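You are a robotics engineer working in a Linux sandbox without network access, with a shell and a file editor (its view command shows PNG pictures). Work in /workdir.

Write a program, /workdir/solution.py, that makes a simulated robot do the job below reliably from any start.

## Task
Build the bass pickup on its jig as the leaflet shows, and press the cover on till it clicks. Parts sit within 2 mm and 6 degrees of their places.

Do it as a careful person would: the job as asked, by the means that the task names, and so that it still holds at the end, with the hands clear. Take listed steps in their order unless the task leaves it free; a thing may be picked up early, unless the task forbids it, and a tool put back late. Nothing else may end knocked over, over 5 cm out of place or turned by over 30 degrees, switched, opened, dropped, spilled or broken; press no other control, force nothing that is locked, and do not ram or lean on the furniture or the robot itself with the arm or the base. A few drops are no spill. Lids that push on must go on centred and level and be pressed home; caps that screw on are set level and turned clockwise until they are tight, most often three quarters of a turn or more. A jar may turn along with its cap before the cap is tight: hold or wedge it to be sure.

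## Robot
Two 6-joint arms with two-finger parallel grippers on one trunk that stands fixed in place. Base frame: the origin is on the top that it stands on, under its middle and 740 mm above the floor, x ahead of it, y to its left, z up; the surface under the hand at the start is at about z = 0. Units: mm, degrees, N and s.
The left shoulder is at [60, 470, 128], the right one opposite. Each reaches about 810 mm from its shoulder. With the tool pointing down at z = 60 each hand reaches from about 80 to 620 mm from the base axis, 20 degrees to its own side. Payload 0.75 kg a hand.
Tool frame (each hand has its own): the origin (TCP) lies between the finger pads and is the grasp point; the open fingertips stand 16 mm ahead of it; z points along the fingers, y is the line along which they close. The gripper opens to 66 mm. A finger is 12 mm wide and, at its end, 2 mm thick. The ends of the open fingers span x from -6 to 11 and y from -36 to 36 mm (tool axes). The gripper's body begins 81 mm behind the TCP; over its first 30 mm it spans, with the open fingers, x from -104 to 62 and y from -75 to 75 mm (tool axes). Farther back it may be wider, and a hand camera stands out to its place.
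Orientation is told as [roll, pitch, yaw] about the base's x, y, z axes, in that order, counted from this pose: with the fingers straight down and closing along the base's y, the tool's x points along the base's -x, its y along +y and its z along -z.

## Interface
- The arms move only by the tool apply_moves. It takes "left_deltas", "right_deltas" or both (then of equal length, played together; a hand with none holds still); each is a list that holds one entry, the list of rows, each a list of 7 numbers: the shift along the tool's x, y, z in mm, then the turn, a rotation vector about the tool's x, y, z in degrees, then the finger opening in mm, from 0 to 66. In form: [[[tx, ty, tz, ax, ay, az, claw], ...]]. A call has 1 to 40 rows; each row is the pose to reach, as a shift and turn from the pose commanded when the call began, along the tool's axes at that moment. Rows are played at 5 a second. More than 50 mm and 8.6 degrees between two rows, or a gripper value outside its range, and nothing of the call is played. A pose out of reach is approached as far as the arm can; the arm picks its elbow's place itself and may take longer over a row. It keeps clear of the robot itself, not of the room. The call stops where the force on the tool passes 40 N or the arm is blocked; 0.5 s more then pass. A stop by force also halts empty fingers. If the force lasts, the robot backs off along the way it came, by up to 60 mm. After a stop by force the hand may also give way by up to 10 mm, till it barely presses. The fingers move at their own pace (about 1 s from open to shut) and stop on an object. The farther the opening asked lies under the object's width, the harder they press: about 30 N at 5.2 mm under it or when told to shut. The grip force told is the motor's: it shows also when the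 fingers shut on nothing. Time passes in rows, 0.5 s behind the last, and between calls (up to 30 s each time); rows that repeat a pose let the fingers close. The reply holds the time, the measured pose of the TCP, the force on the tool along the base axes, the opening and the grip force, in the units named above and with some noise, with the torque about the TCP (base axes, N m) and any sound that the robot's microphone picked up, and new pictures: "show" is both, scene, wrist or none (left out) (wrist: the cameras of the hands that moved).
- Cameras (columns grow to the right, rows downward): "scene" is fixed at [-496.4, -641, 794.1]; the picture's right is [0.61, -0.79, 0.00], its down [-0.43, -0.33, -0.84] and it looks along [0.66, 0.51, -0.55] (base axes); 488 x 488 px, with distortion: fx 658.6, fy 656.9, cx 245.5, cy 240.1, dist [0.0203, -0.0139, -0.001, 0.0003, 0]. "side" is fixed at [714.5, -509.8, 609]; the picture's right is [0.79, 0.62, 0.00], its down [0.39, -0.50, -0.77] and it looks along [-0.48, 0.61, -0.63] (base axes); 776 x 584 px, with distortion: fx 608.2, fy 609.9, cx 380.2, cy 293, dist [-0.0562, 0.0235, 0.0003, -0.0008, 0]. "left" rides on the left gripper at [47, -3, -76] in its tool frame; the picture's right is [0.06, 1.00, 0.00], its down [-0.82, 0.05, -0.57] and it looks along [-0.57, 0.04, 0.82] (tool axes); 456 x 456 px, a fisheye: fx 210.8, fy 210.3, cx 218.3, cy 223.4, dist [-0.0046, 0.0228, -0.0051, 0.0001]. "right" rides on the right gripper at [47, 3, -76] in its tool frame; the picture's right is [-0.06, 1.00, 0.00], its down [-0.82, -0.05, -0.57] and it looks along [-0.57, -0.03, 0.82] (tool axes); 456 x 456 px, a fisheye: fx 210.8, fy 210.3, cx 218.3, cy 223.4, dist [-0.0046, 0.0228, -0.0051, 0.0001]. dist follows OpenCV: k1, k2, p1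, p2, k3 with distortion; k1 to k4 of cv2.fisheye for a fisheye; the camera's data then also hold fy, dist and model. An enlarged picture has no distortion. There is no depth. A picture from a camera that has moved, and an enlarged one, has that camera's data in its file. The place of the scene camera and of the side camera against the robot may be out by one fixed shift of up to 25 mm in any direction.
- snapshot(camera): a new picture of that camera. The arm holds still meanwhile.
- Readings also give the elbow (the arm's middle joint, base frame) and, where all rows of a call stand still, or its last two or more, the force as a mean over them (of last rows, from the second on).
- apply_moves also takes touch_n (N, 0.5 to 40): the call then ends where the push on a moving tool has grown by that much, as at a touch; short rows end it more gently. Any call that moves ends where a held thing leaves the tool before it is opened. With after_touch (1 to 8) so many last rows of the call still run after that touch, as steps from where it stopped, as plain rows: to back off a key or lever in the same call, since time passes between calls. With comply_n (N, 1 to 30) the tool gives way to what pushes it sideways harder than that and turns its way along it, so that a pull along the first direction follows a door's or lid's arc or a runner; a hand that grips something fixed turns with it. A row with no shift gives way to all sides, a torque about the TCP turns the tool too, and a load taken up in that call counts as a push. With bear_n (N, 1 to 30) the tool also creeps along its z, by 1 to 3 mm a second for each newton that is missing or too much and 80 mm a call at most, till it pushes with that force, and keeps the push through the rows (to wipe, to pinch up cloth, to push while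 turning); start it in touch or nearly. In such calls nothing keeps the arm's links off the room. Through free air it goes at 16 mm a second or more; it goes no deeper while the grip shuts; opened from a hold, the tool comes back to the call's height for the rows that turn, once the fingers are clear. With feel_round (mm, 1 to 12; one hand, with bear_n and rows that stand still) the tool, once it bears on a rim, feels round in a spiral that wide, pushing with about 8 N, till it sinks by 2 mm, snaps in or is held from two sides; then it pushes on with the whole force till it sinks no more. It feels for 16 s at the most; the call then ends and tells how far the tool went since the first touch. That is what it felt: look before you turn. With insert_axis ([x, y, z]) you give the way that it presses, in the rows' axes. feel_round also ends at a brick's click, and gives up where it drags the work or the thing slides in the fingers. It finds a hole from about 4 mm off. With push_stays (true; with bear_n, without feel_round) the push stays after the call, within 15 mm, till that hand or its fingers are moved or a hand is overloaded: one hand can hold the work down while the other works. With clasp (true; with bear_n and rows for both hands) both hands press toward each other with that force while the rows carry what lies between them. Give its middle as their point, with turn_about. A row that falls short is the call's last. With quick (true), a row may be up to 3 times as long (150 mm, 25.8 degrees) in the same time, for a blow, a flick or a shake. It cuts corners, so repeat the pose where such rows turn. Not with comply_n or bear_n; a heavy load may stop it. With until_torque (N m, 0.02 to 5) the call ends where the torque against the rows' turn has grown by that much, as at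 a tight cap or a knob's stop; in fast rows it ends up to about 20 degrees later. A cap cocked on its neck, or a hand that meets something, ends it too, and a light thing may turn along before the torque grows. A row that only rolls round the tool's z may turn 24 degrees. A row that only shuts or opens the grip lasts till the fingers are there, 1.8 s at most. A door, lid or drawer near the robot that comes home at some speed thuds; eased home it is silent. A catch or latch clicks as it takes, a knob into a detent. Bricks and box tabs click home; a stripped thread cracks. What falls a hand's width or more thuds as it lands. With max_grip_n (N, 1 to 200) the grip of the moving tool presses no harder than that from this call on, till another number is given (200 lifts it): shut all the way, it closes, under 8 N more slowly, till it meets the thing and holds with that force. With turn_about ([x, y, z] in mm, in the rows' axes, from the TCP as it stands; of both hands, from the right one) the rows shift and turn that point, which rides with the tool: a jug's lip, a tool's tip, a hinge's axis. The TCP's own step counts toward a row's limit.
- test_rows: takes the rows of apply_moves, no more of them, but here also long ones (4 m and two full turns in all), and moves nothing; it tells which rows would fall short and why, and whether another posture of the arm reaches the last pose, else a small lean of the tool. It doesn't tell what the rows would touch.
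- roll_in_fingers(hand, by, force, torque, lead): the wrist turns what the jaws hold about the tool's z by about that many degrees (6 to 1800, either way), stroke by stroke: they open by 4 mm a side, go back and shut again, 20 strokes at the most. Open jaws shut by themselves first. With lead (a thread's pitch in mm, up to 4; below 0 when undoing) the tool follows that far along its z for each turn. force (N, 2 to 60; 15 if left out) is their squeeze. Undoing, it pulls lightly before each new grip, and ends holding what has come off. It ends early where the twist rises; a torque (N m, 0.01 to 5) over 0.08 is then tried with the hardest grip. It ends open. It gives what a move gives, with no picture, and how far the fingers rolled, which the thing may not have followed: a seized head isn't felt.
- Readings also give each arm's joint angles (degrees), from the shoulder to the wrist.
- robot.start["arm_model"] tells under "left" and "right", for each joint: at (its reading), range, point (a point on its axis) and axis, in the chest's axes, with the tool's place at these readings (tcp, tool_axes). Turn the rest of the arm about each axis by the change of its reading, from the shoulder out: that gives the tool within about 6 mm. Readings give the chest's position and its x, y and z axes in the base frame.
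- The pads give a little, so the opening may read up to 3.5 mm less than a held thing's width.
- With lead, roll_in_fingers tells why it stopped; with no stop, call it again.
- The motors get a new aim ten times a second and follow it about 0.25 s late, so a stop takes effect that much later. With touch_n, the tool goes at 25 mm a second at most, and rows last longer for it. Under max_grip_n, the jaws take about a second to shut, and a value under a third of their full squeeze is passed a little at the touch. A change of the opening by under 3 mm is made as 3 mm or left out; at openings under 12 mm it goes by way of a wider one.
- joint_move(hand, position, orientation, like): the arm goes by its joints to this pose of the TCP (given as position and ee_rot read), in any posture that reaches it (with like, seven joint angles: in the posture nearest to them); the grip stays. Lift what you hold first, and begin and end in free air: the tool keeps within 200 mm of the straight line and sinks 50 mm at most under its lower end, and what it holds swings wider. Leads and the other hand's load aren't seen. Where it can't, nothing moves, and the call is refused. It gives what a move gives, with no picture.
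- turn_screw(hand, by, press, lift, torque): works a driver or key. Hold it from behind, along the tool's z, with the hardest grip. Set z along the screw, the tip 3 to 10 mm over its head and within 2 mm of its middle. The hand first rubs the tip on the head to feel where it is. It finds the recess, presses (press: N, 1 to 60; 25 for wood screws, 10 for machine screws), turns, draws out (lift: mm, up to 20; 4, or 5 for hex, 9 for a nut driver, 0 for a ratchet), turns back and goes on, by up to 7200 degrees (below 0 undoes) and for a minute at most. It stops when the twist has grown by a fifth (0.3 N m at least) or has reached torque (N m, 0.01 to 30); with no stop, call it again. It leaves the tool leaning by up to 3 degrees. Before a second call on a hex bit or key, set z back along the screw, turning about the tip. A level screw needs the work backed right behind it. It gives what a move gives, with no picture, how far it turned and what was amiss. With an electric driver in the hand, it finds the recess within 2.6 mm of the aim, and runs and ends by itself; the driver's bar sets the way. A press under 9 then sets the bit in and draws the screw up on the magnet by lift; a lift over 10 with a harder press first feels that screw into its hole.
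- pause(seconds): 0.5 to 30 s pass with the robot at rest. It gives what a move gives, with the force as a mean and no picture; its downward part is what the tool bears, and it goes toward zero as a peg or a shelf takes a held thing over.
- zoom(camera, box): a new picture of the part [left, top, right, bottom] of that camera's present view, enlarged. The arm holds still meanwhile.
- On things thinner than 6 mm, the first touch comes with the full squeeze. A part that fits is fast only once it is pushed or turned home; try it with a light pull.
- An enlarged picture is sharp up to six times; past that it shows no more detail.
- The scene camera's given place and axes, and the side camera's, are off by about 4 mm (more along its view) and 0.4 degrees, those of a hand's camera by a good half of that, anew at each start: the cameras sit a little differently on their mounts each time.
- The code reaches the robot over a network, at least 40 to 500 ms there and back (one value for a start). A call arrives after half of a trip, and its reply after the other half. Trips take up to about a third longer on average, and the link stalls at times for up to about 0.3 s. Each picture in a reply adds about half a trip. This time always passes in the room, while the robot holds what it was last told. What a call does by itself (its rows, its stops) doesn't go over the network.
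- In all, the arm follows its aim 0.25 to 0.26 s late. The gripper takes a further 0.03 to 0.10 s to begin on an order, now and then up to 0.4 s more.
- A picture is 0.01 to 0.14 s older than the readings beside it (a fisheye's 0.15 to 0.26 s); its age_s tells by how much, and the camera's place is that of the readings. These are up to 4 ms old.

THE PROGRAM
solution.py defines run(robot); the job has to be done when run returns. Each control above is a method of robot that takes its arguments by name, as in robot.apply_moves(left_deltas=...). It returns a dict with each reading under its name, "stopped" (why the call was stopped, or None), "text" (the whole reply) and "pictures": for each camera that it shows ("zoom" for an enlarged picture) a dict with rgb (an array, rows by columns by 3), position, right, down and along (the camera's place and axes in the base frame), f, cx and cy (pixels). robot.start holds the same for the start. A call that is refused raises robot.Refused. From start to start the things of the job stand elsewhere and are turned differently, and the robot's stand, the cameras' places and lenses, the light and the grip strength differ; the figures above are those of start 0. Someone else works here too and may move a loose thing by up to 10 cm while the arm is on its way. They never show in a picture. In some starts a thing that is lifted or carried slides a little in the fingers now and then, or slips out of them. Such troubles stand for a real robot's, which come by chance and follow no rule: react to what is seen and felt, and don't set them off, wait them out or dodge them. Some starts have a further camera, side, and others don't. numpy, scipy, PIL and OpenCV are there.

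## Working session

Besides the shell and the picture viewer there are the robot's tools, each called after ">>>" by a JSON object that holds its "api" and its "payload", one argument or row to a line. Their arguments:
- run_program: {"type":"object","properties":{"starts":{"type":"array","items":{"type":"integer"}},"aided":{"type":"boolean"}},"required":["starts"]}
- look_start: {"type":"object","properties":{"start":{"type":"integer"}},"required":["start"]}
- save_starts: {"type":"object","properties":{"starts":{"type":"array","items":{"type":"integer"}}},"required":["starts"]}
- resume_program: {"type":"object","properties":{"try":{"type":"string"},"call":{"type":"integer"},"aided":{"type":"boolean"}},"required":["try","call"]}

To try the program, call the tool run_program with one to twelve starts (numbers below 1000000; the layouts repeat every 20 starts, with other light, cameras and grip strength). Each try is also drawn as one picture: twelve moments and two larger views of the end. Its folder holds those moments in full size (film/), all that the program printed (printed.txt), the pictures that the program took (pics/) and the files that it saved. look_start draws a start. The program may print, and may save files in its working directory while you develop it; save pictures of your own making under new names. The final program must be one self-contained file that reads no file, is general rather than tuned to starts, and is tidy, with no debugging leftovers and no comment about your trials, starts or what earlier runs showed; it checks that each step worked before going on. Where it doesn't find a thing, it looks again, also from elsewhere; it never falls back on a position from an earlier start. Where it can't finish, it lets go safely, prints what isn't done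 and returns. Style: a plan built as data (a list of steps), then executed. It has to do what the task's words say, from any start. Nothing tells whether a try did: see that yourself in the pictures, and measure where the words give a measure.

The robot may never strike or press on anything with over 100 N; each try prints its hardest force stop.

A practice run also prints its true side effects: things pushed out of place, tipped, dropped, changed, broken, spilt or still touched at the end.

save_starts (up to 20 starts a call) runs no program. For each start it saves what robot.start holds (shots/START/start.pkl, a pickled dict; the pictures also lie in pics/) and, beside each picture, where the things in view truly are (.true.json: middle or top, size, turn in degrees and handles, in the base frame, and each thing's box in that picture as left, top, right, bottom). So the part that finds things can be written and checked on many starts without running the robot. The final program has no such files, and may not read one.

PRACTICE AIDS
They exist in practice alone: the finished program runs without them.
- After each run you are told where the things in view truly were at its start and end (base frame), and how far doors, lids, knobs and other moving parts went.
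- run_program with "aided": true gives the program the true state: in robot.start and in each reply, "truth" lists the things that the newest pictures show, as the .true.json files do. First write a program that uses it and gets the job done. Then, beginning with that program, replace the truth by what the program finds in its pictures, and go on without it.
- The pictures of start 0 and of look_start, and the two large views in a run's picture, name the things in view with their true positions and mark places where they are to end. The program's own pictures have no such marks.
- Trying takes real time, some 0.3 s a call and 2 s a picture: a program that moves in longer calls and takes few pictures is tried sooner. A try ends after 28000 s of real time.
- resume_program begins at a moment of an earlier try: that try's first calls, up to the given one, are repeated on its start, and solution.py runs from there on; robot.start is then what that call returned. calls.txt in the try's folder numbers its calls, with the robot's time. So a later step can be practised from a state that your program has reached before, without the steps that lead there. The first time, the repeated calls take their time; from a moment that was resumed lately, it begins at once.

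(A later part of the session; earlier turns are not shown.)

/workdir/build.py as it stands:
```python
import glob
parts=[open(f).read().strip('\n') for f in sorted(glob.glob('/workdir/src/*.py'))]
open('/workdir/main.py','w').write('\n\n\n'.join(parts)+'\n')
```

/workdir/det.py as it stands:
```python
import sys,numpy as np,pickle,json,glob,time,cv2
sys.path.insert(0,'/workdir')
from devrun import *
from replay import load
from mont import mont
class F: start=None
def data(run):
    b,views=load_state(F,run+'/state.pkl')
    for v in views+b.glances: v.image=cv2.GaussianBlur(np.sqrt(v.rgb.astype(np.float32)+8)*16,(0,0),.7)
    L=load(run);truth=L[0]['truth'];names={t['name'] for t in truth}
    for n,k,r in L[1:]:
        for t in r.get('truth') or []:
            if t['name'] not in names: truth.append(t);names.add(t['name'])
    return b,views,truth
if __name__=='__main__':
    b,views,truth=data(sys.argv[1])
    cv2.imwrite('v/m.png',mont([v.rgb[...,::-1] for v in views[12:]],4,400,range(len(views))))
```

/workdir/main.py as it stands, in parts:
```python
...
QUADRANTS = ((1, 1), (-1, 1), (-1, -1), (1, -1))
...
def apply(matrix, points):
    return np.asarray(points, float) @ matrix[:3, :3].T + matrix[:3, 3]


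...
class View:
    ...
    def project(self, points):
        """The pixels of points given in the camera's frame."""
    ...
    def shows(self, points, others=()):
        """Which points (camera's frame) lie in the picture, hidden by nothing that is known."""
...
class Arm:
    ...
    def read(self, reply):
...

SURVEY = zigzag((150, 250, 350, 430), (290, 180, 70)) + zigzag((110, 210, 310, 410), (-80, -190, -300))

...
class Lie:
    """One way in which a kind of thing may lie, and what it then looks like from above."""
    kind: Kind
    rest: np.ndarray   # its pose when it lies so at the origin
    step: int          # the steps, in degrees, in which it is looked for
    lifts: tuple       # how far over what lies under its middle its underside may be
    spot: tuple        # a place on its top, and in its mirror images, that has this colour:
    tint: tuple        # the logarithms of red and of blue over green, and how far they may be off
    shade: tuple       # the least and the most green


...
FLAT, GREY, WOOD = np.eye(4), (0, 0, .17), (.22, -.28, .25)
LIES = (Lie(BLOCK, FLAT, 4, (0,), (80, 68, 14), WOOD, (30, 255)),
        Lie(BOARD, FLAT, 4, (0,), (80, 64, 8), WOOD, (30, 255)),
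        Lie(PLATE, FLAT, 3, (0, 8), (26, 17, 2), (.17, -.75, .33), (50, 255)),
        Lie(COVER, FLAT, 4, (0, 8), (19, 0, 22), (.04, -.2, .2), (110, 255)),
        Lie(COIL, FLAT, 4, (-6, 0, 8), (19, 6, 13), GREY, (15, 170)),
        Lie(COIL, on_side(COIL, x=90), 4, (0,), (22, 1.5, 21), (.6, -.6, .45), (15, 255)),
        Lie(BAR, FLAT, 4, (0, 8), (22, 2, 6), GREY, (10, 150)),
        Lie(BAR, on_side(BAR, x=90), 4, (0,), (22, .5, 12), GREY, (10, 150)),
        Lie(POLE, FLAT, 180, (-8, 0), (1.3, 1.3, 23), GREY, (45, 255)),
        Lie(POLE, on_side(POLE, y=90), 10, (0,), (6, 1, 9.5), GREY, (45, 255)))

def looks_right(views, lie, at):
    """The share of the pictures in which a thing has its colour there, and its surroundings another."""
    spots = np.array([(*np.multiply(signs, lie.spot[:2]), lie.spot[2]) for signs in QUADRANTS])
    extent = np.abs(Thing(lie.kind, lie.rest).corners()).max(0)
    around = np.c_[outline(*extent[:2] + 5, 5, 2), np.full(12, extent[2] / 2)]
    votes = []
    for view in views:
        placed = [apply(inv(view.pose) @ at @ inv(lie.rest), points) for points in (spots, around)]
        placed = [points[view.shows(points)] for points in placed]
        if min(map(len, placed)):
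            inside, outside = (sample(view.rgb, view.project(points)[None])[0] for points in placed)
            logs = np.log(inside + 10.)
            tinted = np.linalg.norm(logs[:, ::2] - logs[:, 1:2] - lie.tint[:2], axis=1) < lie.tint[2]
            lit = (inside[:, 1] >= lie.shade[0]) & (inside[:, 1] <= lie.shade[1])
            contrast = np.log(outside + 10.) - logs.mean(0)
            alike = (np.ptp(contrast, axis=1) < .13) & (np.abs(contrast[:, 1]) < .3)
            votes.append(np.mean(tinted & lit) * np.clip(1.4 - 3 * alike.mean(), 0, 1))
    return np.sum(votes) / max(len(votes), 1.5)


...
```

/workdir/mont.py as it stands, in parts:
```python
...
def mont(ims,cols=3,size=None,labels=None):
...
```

View /workdir/v/m.png

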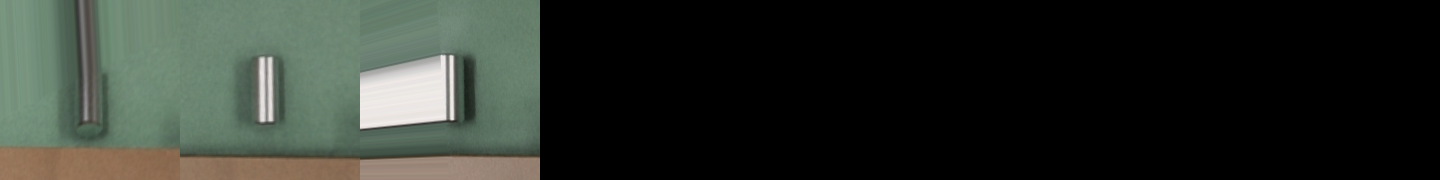

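```bash
cd /workdir && python - <<'E'
import re
def sub(f,a,b,n=1):
    s=open(f).read();assert a in s,(f,a);open(f,'w').write(s.replace(a,b,n))
f='src/h_survey.py'
s=open(f).read()
for a in('(80, 68, 14)','(80, 64, 8)','(26, 17, 2)','(19, 0, 22)','(19, 6, 13)','(22, 1.5, 21)','(22, 2, 6)','(22, .5, 12)','(1.3, 1.3, 23)'): s=s.replace(a,'['+a+']')
s=s.replace('(6, 1, 9.5)','[(7, .8, 9.5), (3, 2.6, 8.7)]')
s=s.replace("    spot: tuple        # a place on its top, and in its mirror images, that has this colour:","    spots: list        # places on its top that, like their mirror images, have this colour:")
s=s.replace("spots = np.array([(*np.multiply(signs, lie.spot[:2]), lie.spot[2]) for signs in QUADRANTS])","spots = np.vstack([np.multiply(lie.spots, (*signs, 1)) for signs in QUADRANTS])")
s=s.replace("logs.mean(0)\n","np.median(logs[tinted & lit] if (tinted & lit).any() else logs, axis=0)\n")
s=s.replace("np.mean(tinted & lit) * np.clip","min(len(lie.spots) * np.mean(tinted & lit), 1) * np.clip")
s=s.replace("(-80, -190, -300)","(-80, -195, -310)")
open(f,'w').write(s)
E
python build.py; (python det1.py runs/016_start{3,5} & python det1.py runs/016_start{8,9}; wait)
cat > /tmp/d.py <<'E'
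import sys;sys.path.insert(0,'/workdir')
from det import *
from main import *
ims=[]
for run,c in (('5',(371,-264,11)),('6',(452,-93,11))):
    b,views,truth=data('runs/016_start'+run);c=np.array(c,float)
    for v in views:
        l=apply(inv(v.pose),c[None])
        if v.shows(l)[0]:
            p=v.project(l)[0];ims.append(cv2.resize(cv2.getRectSubPix(v.rgb,(200,200),tuple(p))[...,::-1],None,fx=1.6,fy=1.6,interpolation=cv2.INTER_CUBIC))
cv2.imwrite('v/m.png',mont(ims,5))
E
python /tmp/d.py
```

```text
runs/016_start3 36s
 baseplate: 0.31 0.18-X 0.17- ferrite bar: 0.58 coil: 0.59 0.34X[ 233 -236   20] 0.31-X pole: 0.54 0.54 0.50 0.45 0.42 0.35 0.33 0.26X[286  29  21] 0.20- 0.14-X cover: 0.55(dz3) 0.15-X 0.14-X pole block: 0.52 0.28-X 0.20-X shell board: 0.64(dz-4) 0.36-X 0.24-X
runs/016_start8 41s
 baseplate: 0.40 ferrite bar: 0.55 0.35-X 0.24-X coil: 0.56 0.22(dz2) 0.13-X pole: 0.52 0.51 0.51 0.51 0.50 0.49L 0.41 0.35L 0.26-X 0.16-X cover: 0.63 pole block: 0.71 0.33-X 0.21-X shell board: 0.60(dz-4) 0.34-X 0.31-X
runs/016_start5 34s
 baseplate: 0.33 ferrite bar: 0.59 coil: 0.59L 0.58 0.21-X pole: 0.57 0.54 0.53 0.52L 0.49 0.48 0.41 0.33X[288  -5  21] 0.22- 0.22-X cover: 0.68 pole block: 0.68 0.43-X 0.23-X shell board: 0.55(dz-4) 0.33-X 0.32-X
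runs/016_start9 42s
 baseplate: 0.46 0.14-X 0.13-X ferrite bar: 0.57 0.17-X 0.15-X coil: 0.68 0.62 pole: 0.57 0.56 0.54 0.54 0.53 0.53 0.53L 0.46 0.27-X 0.24-X cover: 0.46(dz-6) pole block: 0.70 0.37-X 0.14-X shell board: 0.53(dz-4) 0.31-X 0.26-X
```

View /workdir/v/m.png

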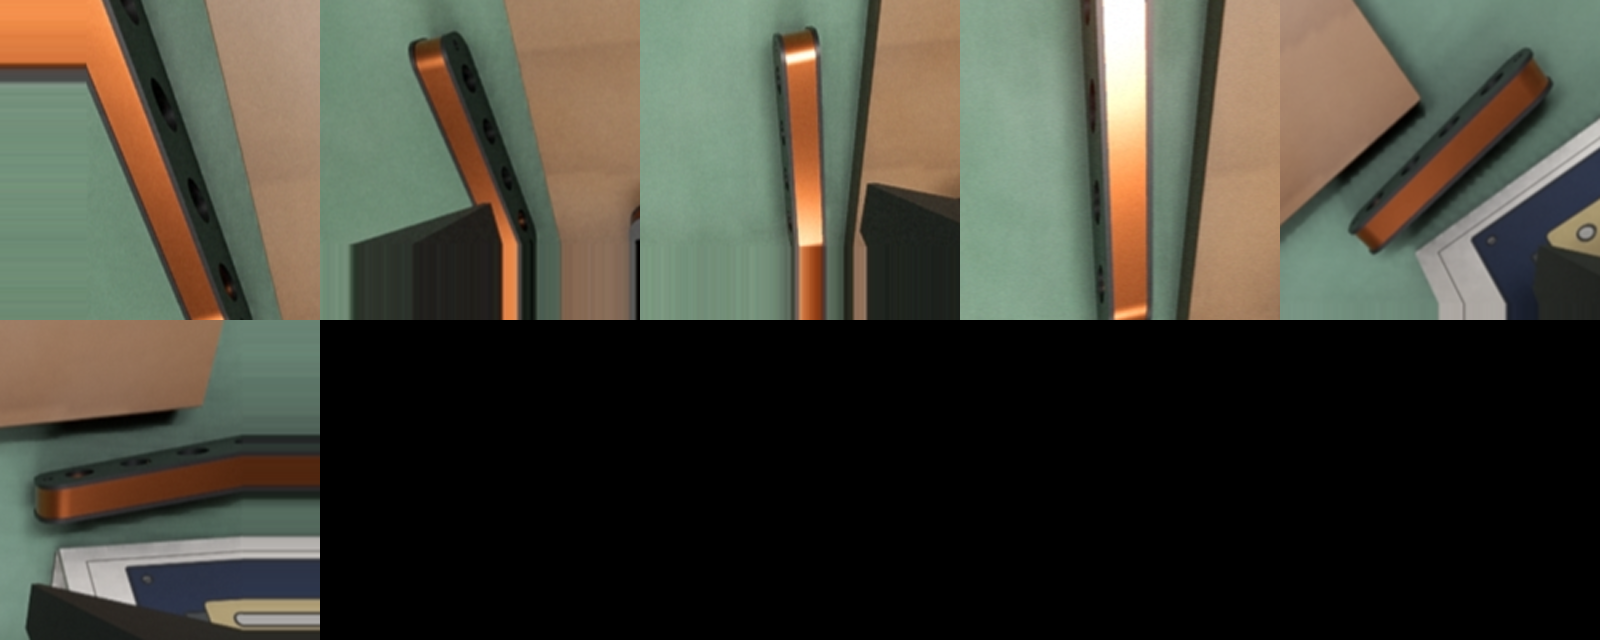

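```bash
cd /workdir && wc -l src/*.py && cat build.py && cat devrun.py && cat solution.py
```

```text
   77 src/a_geometry.py
  183 src/b_shapes.py
  167 src/c_vision.py
  235 src/d_arm.py
   65 src/e_finding.py
  167 src/f_bench.py
  102 src/g_calibration.py
  167 src/h_survey.py
   77 src/i_handling.py
  122 src/j_seating.py
 1362 total
import glob
parts=[open(f).read().strip('\n') for f in sorted(glob.glob('/workdir/src/*.py'))]
open('/workdir/main.py','w').write('\n\n\n'.join(parts)+'\n')
import pickle,sys,time,traceback,numpy as np,cv2
sys.path.insert(0,'/workdir')
import main as M
np.set_printoptions(precision=2,suppress=True,linewidth=200)
def slim(r):
    r=dict(r)
    if 'pictures' in r: r['pictures']={k:{a:b for a,b in p.items()} for k,p in r['pictures'].items()}
    return r
class Rec:
    def __init__(s,robot):
        s.robot=robot;s.start=robot.start;s.Refused=robot.Refused;s.n=0;s.t=0;s.f=open('rec.pkl','wb');pickle.dump(slim(robot.start),s.f)
        s.truth=robot.start.get('truth',[])
    def __getattr__(s,name):
        def call(**k):
            r=getattr(s.robot,name)(**k);s.n+=1;s.t=r.get('t',s.t)
            pickle.dump((name,k,slim(r)),s.f)
            if r.get('truth'): s.truth=r['truth']
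            if r.get('stopped') or 'sound' in r.get('text','') or 'click' in r.get('text',''): dbg('!!',r.get('stopped'),[l for l in r['text'].split('\n') if not l.startswith(('left_','right_','chest'))])
            return r
        return call
R=[None];LOG=[None];FITS=[]
def dbg(*a):
    print('[%d %.0fs]'%(R[0].n,R[0].t),*[np.round(x,2) if isinstance(x,float) else x for x in a],file=LOG[0],flush=True)
def show(view,*items,tag=''):
    im=cv2.resize(view.rgb[...,::-1],None,fx=1.5,fy=1.5,interpolation=cv2.INTER_CUBIC).copy()
    for (shape,at,others),col in zip(items,[(255,0,255),(0,255,255),(0,0,255),(255,255,0)]*9):
        for p in view.edges(shape,at,others)[1]: cv2.circle(im,tuple(np.round(((p+.5)*1.5-.5)*16).astype(int)),10,col,-1,cv2.LINE_AA,4)
    cv2.imwrite('o%04d_%s.jpg'%(R[0].n,tag),im)
MOV=[]
def dbg2(*a): pickle.dump((R[0].n,)+a,MOV[0]);MOV[0].flush()
M.dbg2=dbg2;M.dbg=dbg;M.show=show
def start(robot):
    R[0]=Rec(robot);LOG[0]=open('dbg.txt','w');MOV[:]=[open('mov.pkl','wb')];return R[0]
def save_state(bench,name,extra=None):
    arms=[{k:v for k,v in a.__dict__.items() if k not in('robot','reply')} for a in bench.arms]
    pickle.dump((arms,{k:v for k,v in bench.__dict__.items() if k not in('robot','arms')},extra),open(name,'wb'))
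def true_things(bench,truth):
    K={'brass baseplate':M.PLATE,'ferrite bar':M.BAR,'copper coil':M.COIL,'steel pole':M.POLE,'pickup cover':M.COVER,'pole block':M.BLOCK,'shell board':M.BOARD}
    for t in truth:
        if t['name'] in K and t['tilt']==0:
            k=K[t['name']];bench.things.append(M.Thing(k,M.shift(*t['centre'][:2],t['foot_top_z'][0])@M.turn(z=t['yaw']+(90 if k in(M.BLOCK,M.BOARD) else 0))))
        if 'leaflet' in t['name']: bench.leaflet=M.shift(*t['centre'][:2])@M.turn(z=t['yaw']+90)@M.shift(-96.5)
def load_state(robot,name):
    arms,rest,extra=pickle.load(open(name,'rb'))
    b=M.Bench.__new__(M.Bench);b.__dict__.update(rest);b.robot=robot;b.arms=[]
    for d in arms:
        a=M.Arm.__new__(M.Arm);a.__dict__.update(d);a.robot=robot;a.reply=robot.start;b.arms.append(a)
    kinds={k.name:k for k in vars(M).values() if isinstance(k,M.Kind)}
    for t in b.things: t.kind=kinds[t.kind.name]
    return b,extra
def keep(bench,*extra):
    n=R[0].n;arm=extra[0];save_state(bench,'st%04d.pkl'%n,(bench.arms.index(arm),)+extra[1:]);dbg('KEEP',n,arm.load.kind.name if arm.load else '')
M.keep=keep
import sys
sys.path.insert(0,'/workdir')
from devrun import *
def run(robot):
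    robot=start(robot);b=M.Bench(robot)
    M.get_ready(b)
    for k in range(2):
        try: M.calibrate(b);break
        except M.Setback as e: print(e);b.glances=[]
    dbg('jig',b.jig.pose[:2,3],M.heading(b.jig.pose))
    b.leaflet=M.find_leaflet(b.glances)
    views=M.overviews(b,M.SURVEY)
    for v in views+b.glances: del v.image
    for a in b.arms: b.park(a)
    save_state(b,'state.pkl',views)
```

```bash
cd /workdir && cat src/a_geometry.py src/b_shapes.py src/c_vision.py
```

```text
"""Builds the bass pickup on its jig and presses the cover on.

Every part is found with the hand cameras by fitting a model of its edges.  The arms
are calibrated on the jig first.  A part is steered onto its seat by pictures that
show both the part and the seat, and it is looked at again once the hand has let go.
Lengths are in mm; poses are 4 x 4 matrices in the base frame.
"""
import itertools
from dataclasses import dataclass

import cv2
import numpy as np
from numpy.linalg import inv
from scipy import fft
from scipy.optimize import least_squares
from scipy.spatial.transform import Rotation

DEG = np.pi / 180
UP = np.array([0., 0., 1.])
QUADRANTS = ((1, 1), (-1, 1), (-1, -1), (1, -1))


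class Setback(Exception):
    """Something did not go as meant; the step may be tried again."""


# ---------------------------------------------------------------- poses

def pose(rotation=np.eye(3), position=(0, 0, 0)):
    matrix = np.eye(4)
    matrix[:3, :3], matrix[:3, 3] = rotation, position
    return matrix


def rot(vector):
    return cv2.Rodrigues(np.asarray(vector, float))[0]


def shift(x=0., y=0., z=0.):
    return pose(position=(x, y, z))


def turn(x=0., y=0., z=0.):
    """The turn by a rotation vector in degrees."""
    return pose(rot(np.array([x, y, z]) * DEG))


def twist(motion):
    """The pose given by a shift and a rotation vector in degrees."""
    return pose(rot(np.asarray(motion[3:]) * DEG), motion[:3])


def delta(a, b):
    """The shift and the rotation vector that lead from a to b, in the axes of a."""
    step = inv(a) @ b
    return np.r_[step[:3, 3], Rotation.from_matrix(step[:3, :3]).as_rotvec(degrees=True)]


def apply(matrix, points):
    return np.asarray(points, float) @ matrix[:3, :3].T + matrix[:3, 3]


def unit(vectors):
    return vectors / np.maximum(np.linalg.norm(vectors, axis=-1, keepdims=True), 1e-12)


def heading(matrix):
    return np.arctan2(matrix[1, 0], matrix[0, 0]) / DEG


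def tilt(matrix):
    return np.arccos(np.clip(matrix[2, 2], -1, 1)) / DEG


def level(matrix, height=0.):
    """The pose with the same place and heading that lies flat at this height."""
    return shift(*matrix[:2, 3], height) @ turn(z=heading(matrix))
# ---------------------------------------------------------------- models of the things

def outline(a, b, radius, steps):
    """A rectangle with half sides a and b and rounded corners."""
    corners = []
    for k, (sx, sy) in enumerate(QUADRANTS):
        angle = (90 * k + np.linspace(0, 90, steps + 1)) * DEG
        corners.append(np.c_[sx * (a - radius) + radius * np.cos(angle),
                             sy * (b - radius) + radius * np.sin(angle)])
    return np.vstack(corners)


def circle(radius):
    angle = np.arange(24) * 15 * DEG
    return radius * np.c_[np.cos(angle), np.sin(angle)]


class Shape:
    """Convex solids, with points sampled along the edges that may show in a picture."""

    def __init__(self):
        self.lines, self.solids, self.tops = [], [], []

    def add_edges(self, starts, ends, face_a, face_b, crease, weight):
        count = len(starts)
        self.lines.append(np.c_[
            starts, ends, np.broadcast_to(face_a, (count, 3)), np.broadcast_to(face_b, (count, 3)),
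            np.broadcast_to(crease, count), np.broadcast_to(weight, count)])

    def loft(self, rings, weight=1., sharp=.6, foot=1.):
        """A solid through rings of points; foot scales the weight of the first ring."""
        rings = np.array(rings, float)
        following = np.roll(rings, -1, 1)
        sides = unit(np.cross(following[:-1] - rings[:-1], rings[1:] - rings[:-1]))
        cap = np.ones((1, rings.shape[1], 1))
        faces = np.concatenate([-cap * UP, sides, cap * UP])
        for i, ring in enumerate(rings):
            self.add_edges(ring, following[i], faces[i], faces[i + 1],
                           (faces[i] * faces[i + 1]).sum(1) < sharp, weight * (1 if i else foot))
        for i, side in enumerate(sides):
            before = np.roll(side, 1, 0)
            self.add_edges(rings[i], rings[i + 1], side, before, (side * before).sum(1) < sharp, weight)
        normals = np.vstack([sides.reshape(-1, 3), UP, -UP])
        anchors = np.vstack([rings[:-1].reshape(-1, 3), rings[-1, 0], rings[0, 0]])
        self.solids.append(np.c_[normals, (normals * anchors).sum(1)][np.abs(normals).sum(1) > .5])
        self.tops.append(rings[-1])
        return self

    def prism(self, levels, at=(0, 0), **style):
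        return self.loft([np.c_[ring + at, np.full(len(ring), z)] for z, ring in levels], **style)

    def slab(self, a, b, radius, low, high, at=(0, 0), **style):
        ring = outline(a, b, radius, 6)
        return self.prism([(low, ring), (high, ring)], at, **style)

    def block(self, a, b, low, high, chamfer, at=(0, 0), **style):
        outer, inner = outline(a, b, chamfer, 1), outline(a - chamfer, b - chamfer, .01, 1)
        return self.prism([(low, inner), (low + chamfer, outer), (high - chamfer, outer),
                           (high, inner)], at, **style)

    def rod(self, radius, low, high, chamfer, at=(0, 0), **style):
        outer, inner = circle(radius), circle(radius - chamfer)
        return self.prism([(low, inner), (low + chamfer, outer), (high - chamfer, outer),
                           (high, inner)], at, **style)

    def hole(self, radius, z, at, weight=1., facing=1):
        ring = np.c_[circle(radius) + at, np.full(24, z)]
        self.add_edges(ring, np.roll(ring, -1, 0), UP * facing, UP * facing, True, weight)
        return self

    def sampled(self, spacing=2.):
        lines = np.vstack(self.lines)
        length = np.linalg.norm(lines[:, 3:6] - lines[:, :3], axis=1)
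        count = np.ceil(length / spacing).astype(int) * (length > .05) * (lines[:, 13] > 0)
        i = np.repeat(np.arange(len(lines)), count)
        share = (np.arange(len(i)) - np.repeat(np.cumsum(count) - count, count) + .5) / count[i]
        run = lines[i, 3:6] - lines[i, :3]
        self.points, self.directions = lines[i, :3] + share[:, None] * run, unit(run)
        self.face_a, self.face_b, self.crease = lines[i, 6:9], lines[i, 9:12], lines[i, 12] > 0
        self.weights = lines[i, 13] * length[i] / count[i]
        return self

    def distance(self, points):
        """How far, at the least, the points lie outside the solids."""
        return np.min([(points @ planes[:, :3].T - planes[:, 3]).max(1) for planes in self.solids], axis=0)

    def hides(self, eye, points, margin=-.1):
        """Which points the solids, grown by the margin, hide from the eye."""
        hidden = np.zeros(len(points), bool)
        for planes in self.solids:
            near = points @ planes[:, :3].T - planes[:, 3] - margin
            far = planes[:, :3] @ eye - planes[:, 3] - margin
            with np.errstate(all='ignore'):
                crossing = near / (near - far)
            enter = np.where(near > 0, np.where(far > 0, 2, crossing), 0).max(1)
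            leave = np.where((near <= 0) & (far > 0), crossing, 1).min(1)
            hidden |= enter < leave
        return hidden

    def seen_from(self, eye):
        """The samples on silhouettes and creases that the shape does not hide itself."""
        front_a = ((eye - self.points) * self.face_a).sum(1) > 0
        front_b = ((eye - self.points) * self.face_b).sum(1) > 0
        i = np.flatnonzero((front_a != front_b) | (front_a & self.crease))
        return i[~self.hides(eye, self.points[i])]


POLE_SLOTS = (-28.5, -9.5, 9.5, 28.5)
COIL_ROWS = (11.5, -11.5)


def jig_shape():
    shape = Shape().block(85, 55, 0, 16, 2.25, foot=0).block(59.8, 18.9, 14, 26, 1.15, foot=0)
    for sx in (1, -1):
        shape.rod(1.5, 25, 33.6, .35, (sx * 52, 0), weight=2)
    for sx, sy in QUADRANTS:
        shape.rod(2.72, 15, 17, .2, (sx * 74.1, sy * 44.1))
    return shape.sampled()


def plate_shape():
    shape = Shape().slab(47, 25.5, 4.2, 0, 2, foot=0)
    for sx in (1, -1):
        shape.slab(8.3, 7, 4.2, 0, 2, (sx * 48.7, 0), foot=0).hole(1.9, 2, (sx * 52, 0), weight=2)
        shape.block(4, 21.9, 1, 8.25, .55, (sx * 39.5, 0), foot=0)
    for sx, sy in QUADRANTS:
        shape.rod(1.45, 7, 20, .35, (sx * 39.5, sy * 11.5), weight=2)
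        shape.block(3, 1, 1, 4.65, .3, (sx * 19, sy * 7.4), foot=0)
    return shape.sampled()


def coil_shape():
    shape = Shape().slab(43.5, 11, 8.15, 0, 1.5).slab(43.5, 11, 8.15, 11.5, 13)
    shape.slab(42.5, 10, 8.15, 1.5, 11.5, weight=0)
    for z, facing in ((13, 1), (0, -1)):
        for x in POLE_SLOTS:
            shape.hole(4.9, z, (x, 0), facing=facing)
        for x in (39.5, -39.5):
            shape.hole(1.7, z, (x, 0), facing=facing)
    return shape.sampled()


def cover_shape():
    shape = Shape().slab(47, 25.5, 4.2, 0, 22)
    for at in itertools.product(POLE_SLOTS, COIL_ROWS):
        shape.hole(5.15, 22, at)
    return shape.sampled()


def finger_shape(opening):
    """The fingers in the tool frame; only the edges near the tips are sampled."""
    shape = Shape()
    sections = ((-80, -35, 22, 8, 30), (-40, -21.8, 20.5, 5.64, 23.2),
                (-25, -16.3, 17.3, 4.1, 17.35), (16, -1.23, 8.62, -.11, 1.41))
    for side, k in itertools.product((1, -1), range(3)):
        rings = []
        for z, x0, x1, inner, outer in sections[k:k + 2]:
            y0, y1 = sorted((side * (opening / 2 + inner), side * (opening / 2 + outer)))
            rings.append([(x1, y1, z), (x0, y1, z), (x0, y0, z), (x1, y0, z)])
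        shape.loft(rings, weight=k == 2, sharp=-2, foot=0)
    return shape.sampled(1.)


@dataclass(frozen=True, eq=False)
class Kind:
    """A sort of thing.  Its frame lies in the middle of its underside, x along its length."""
    name: str
    size: tuple
    shape: Shape
    grip_height: float = 0.   # where the fingertips take it, above its underside
    entry: float = 0.         # how far above its seat it meets what guides it
    release: float = 0.       # how far above its seat it is let go
    play: float = 0.          # how far off it may come down and still slip in


JIG = Kind('jig', (170, 110, 34), jig_shape())
BLOCK = Kind('pole block', (220, 150, 14), Shape().block(110, 75, 0, 14, .5, foot=0).sampled(4))
BOARD = Kind('shell board', (220, 140, 8), Shape().block(110, 70, 0, 8, .5, foot=0).sampled(4))
PLATE = Kind('baseplate', (114, 51, 20), plate_shape(), -3.5, 7.6, 1., .6)
BAR = Kind('ferrite bar', (68, 12, 6), Shape().block(34, 6, 0, 6, .45).sampled(), 1.5, 2.65, 0., .8)
COIL = Kind('coil', (87, 22, 13), coil_shape(), 7.5, 11.75, 7.5, .5)
POLE = Kind('pole', (9.5, 9.5, 23), Shape().rod(4.75, 0, 23, .77, sharp=.8).sampled(1), 15., 19.25, 12., .7)
COVER = Kind('cover', (94, 51, 22), cover_shape(), 8., 19.25, 5., .7)
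# ---------------------------------------------------------------- pictures and edge fitting

class View:
    """A picture with its lens and the pose of its camera."""

    def __init__(self, picture):
        self.rgb = picture['rgb']
        self.size = np.array(self.rgb.shape[1::-1])
        self.focal = np.array([picture['f'], picture.get('fy', picture['f'])])
        self.centre = np.array([picture['cx'], picture['cy']])
        self.fisheye = picture['dist'] if picture.get('model') == 'fisheye' else None
        axes = np.array([picture['right'], picture['down'], picture['along']]).T
        self.pose = pose(Rotation.from_matrix(axes).as_matrix(), picture['position'])
        self.image = cv2.GaussianBlur(np.sqrt(self.rgb.astype(np.float32) + 8) * 16, (0, 0), .7)
        self.blockers = []  # (shape, pose in the camera's frame) of the hand and what it holds

    def project(self, points):
        """The pixels of points given in the camera's frame."""
        if self.fisheye is None:
            return points[..., :2] / np.maximum(points[..., 2:], 1e-3) * self.focal + self.centre
        radius = np.hypot(points[..., 0], points[..., 1]) + 1e-12
        angle = np.arctan2(radius, points[..., 2])
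        bent = angle * np.polyval([*self.fisheye[::-1], 1], angle ** 2)
        return points[..., :2] * (bent / radius)[..., None] * self.focal + self.centre

    def shows(self, points, others=()):
        """Which points (camera's frame) lie in the picture, hidden by nothing that is known."""
        pixels = self.project(points)
        clear = (pixels > 3).all(1) & (pixels < self.size - 4).all(1)
        clear &= points[:, 2] > .45 * np.linalg.norm(points, axis=1)
        placed = [(shape, inv(self.pose) @ at, .25) for shape, at in others]
        for shape, at, margin in placed + [(shape, at, 1.) for shape, at in self.blockers]:
            back = inv(at)
            clear[clear] = ~shape.hides(back[:3, 3], apply(back, points[clear]), margin)
        return clear

    def edges(self, shape, at, others=()):
        """The visible samples of a shape: index, pixel, normal in the picture, pixels per mm."""
        local = inv(self.pose) @ at
        i = shape.seen_from(inv(local)[:3, 3])
        i = i[self.shows(apply(local, shape.points[i]), others)]
        points = apply(local, shape.points[i])
        pixels = self.project(points)
        along = unit(self.project(points + shape.directions[i] @ local[:3, :3].T * .1) - pixels)
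        distance = points[:, 2] if self.fisheye is None else np.linalg.norm(points, axis=1)
        return i, pixels, np.c_[-along[:, 1], along[:, 0]], self.focal[0] / distance

    def slopes(self, points, frame):
        """How the pixels of points (base frame) move with a shift along each axis of a frame."""
        back = inv(self.pose)
        local = apply(back, points)
        pixels = self.project(local)
        return pixels, np.stack([(self.project(local + axis * .01) - pixels) * 100
                                 for axis in (back @ frame)[:3, :3].T], 1)


def sample(image, pixels):
    pixels = pixels.astype(np.float32)
    return cv2.remap(image, pixels[..., 0], pixels[..., 1], cv2.INTER_LINEAR,
                     borderMode=cv2.BORDER_REPLICATE)


def edge_field(image, blur, floor=4.):
    """Edge strength, saturating, as a vector of twice the edge's angle."""
    gx, gy = cv2.Sobel(image, -1, 1, 0) / 8, cv2.Sobel(image, -1, 0, 1) / 8
    xx, yy, xy = (gx * gx).sum(2), (gy * gy).sum(2), (gx * gy).sum(2)
    field = np.dstack([xx - yy, 2 * xy]) / (xx + yy + floor ** 2)[..., None]
    return cv2.GaussianBlur(field, (0, 0), blur)


def doubled(normals):
    return np.c_[normals[:, 0] ** 2 - normals[:, 1] ** 2, 2 * normals[:, 0] * normals[:, 1]]


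def match(view, shape, at, reach, others):
    """For each visible sample the picture's edge within reach mm, and how clear it is."""
    i, pixels, normals, scale = view.edges(shape, at, others)
    if not len(i):
        return None
    scale = np.median(scale)
    span = int(np.clip(round(reach * scale), 2, 40))
    steps = np.arange(-span - 2, span + 3)
    across = pixels[:, None] + steps[None, :, None] * normals[:, None]
    along = np.c_[normals[:, 1], -normals[:, 0]][:, None]
    strip = sum(sample(view.image, across + k * along) for k in (-1.2, 0, 1.2))
    slope = np.linalg.norm(strip[:, 2:] - strip[:, :-2], axis=2) / 6
    before, here, after = slope[:, :-2], slope[:, 1:-1], slope[:, 2:]
    peak = (here >= before) & (here >= after)
    merit = peak * (np.minimum(here, 12) + .1 * here) * np.exp(-.5 * (steps[2:-2] / (.6 * span)) ** 2)
    best = np.arange(len(i)), merit.argmax(1)
    bend = np.minimum(before[best] - 2 * here[best] + after[best], -1e-6)
    offset = steps[2:-2][best[1]] + np.clip(.5 * (before[best] - after[best]) / bend, -.5, .5)
    clarity = peak[best] * here[best] ** 2 / (here[best] ** 2 + 9)
    return i, pixels + offset[:, None] * normals, normals, clarity, span, scale


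def fit(views, shape, start, spread, reaches=(3, 1.5, .8, .5), others=(), frame=None):
    """Moves a shape onto the edges in the pictures.

    spread is how far the start may be off, along and about the axes of the frame (the
    shape's own by default).  Gives the pose and the share of its edges that were found.
    """
    frame = start if frame is None else frame
    mounted = inv(frame) @ start
    stiffness = 1 / np.maximum(spread, 1e-3) ** 2
    moved, quality = frame, 0.
    for reach in reaches:
        matches = [(view, match(view, shape, moved @ mounted, reach, others)) for view in views]
        matches = [(view, found) for view, found in matches if found]
        for _ in range(3):
            normal, pull = np.diag(stiffness), -stiffness * delta(frame, moved)
            total, agreeing = 10., 0.
            for view, (i, targets, normals, clarity, span, scale) in matches:
                points = apply(mounted, shape.points[i])
                pixels, slopes = view.slopes(apply(moved, points), moved)
                errors = ((targets - pixels) * normals).sum(1)
                linear = (slopes * normals[:, None]).sum(2)
                jacobian = np.c_[linear, np.cross(points, linear) * DEG]
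                weights = shape.weights[i] * clarity
                agreeing += weights @ (np.abs(errors) < max(.8, .25 * scale))
                total += shape.weights[i].sum()
                weights = weights / (1 + (errors / max(.5, span / 4)) ** 2)
                normal = normal + jacobian.T @ (jacobian * weights[:, None])
                pull = pull + jacobian.T @ (errors * weights)
            moved = moved @ twist(np.linalg.solve(normal, pull))
            quality = agreeing / total
    return moved @ mounted, quality


def hunt(view, shape, start, radius, turns=(0,), others=(), frame=None, axes=(0, 1, 5), count=3):
    """The poses near the start, on a grid of two shifts and a turn, that suit the picture best."""
    frame = start if frame is None else frame
    spacing = max(radius / 10, .5)
    line = np.arange(-radius, radius + 1e-6, spacing)
    grid = np.array(list(itertools.product(line, line)))
    field, found = None, []
    for angle in turns:
        turned = frame @ twist(np.eye(6)[axes[2]] * angle) @ inv(frame) @ start
        i, _, normals, scale = view.edges(shape, turned, others)
        if len(i) < 8:
            continue
        if field is None:
            field = edge_field(view.image, max(.7 * spacing * np.median(scale), 1))
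        pixels, slopes = view.slopes(apply(turned, shape.points[i]), frame)
        moved = pixels + np.einsum('ga,nap->gnp', grid, slopes[:, axes[:2]])
        merit = (sample(field, moved) * doubled(normals)).sum(2) @ shape.weights[i]
        merit = (merit / shape.weights[i].sum()).reshape(len(line), -1)
        for k in np.flatnonzero(merit >= cv2.dilate(merit, np.ones((3, 3)))):
            found.append((merit.flat[k], shift(*frame[:3, axes[:2]] @ grid[k]) @ turned))
    return [at for _, at in sorted(found, key=lambda item: -item[0])[:count]]


def best_fit(views, shape, starts, spread, **options):
    fits = [fit(views, shape, start, spread, **options) for start in starts]
    return max(fits, key=lambda item: item[1], default=(None, 0.))


def top_view(view, image, height, region, scale, others=()):
    """The image as seen from straight above on a level plane, and where that is valid."""
    (x0, y0), (x1, y1) = region
    ys, xs = np.mgrid[y0:y1:1 / scale, x0:x1:1 / scale].astype(np.float32)
    back = inv(view.pose).astype(np.float32)
    points = np.dstack([xs, ys]) @ back[:3, :2].T + back[:3, 2] * height + back[:3, 3]
    coarse = points[3::6, 3::6]
    valid = view.shows(coarse.reshape(-1, 3), others).reshape(coarse.shape[:2]).astype(np.uint8)
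    valid = cv2.erode(cv2.resize(valid, xs.shape[::-1], interpolation=cv2.INTER_NEAREST), np.ones((7, 7)))
    return sample(image, view.project(points)), valid > 0
```

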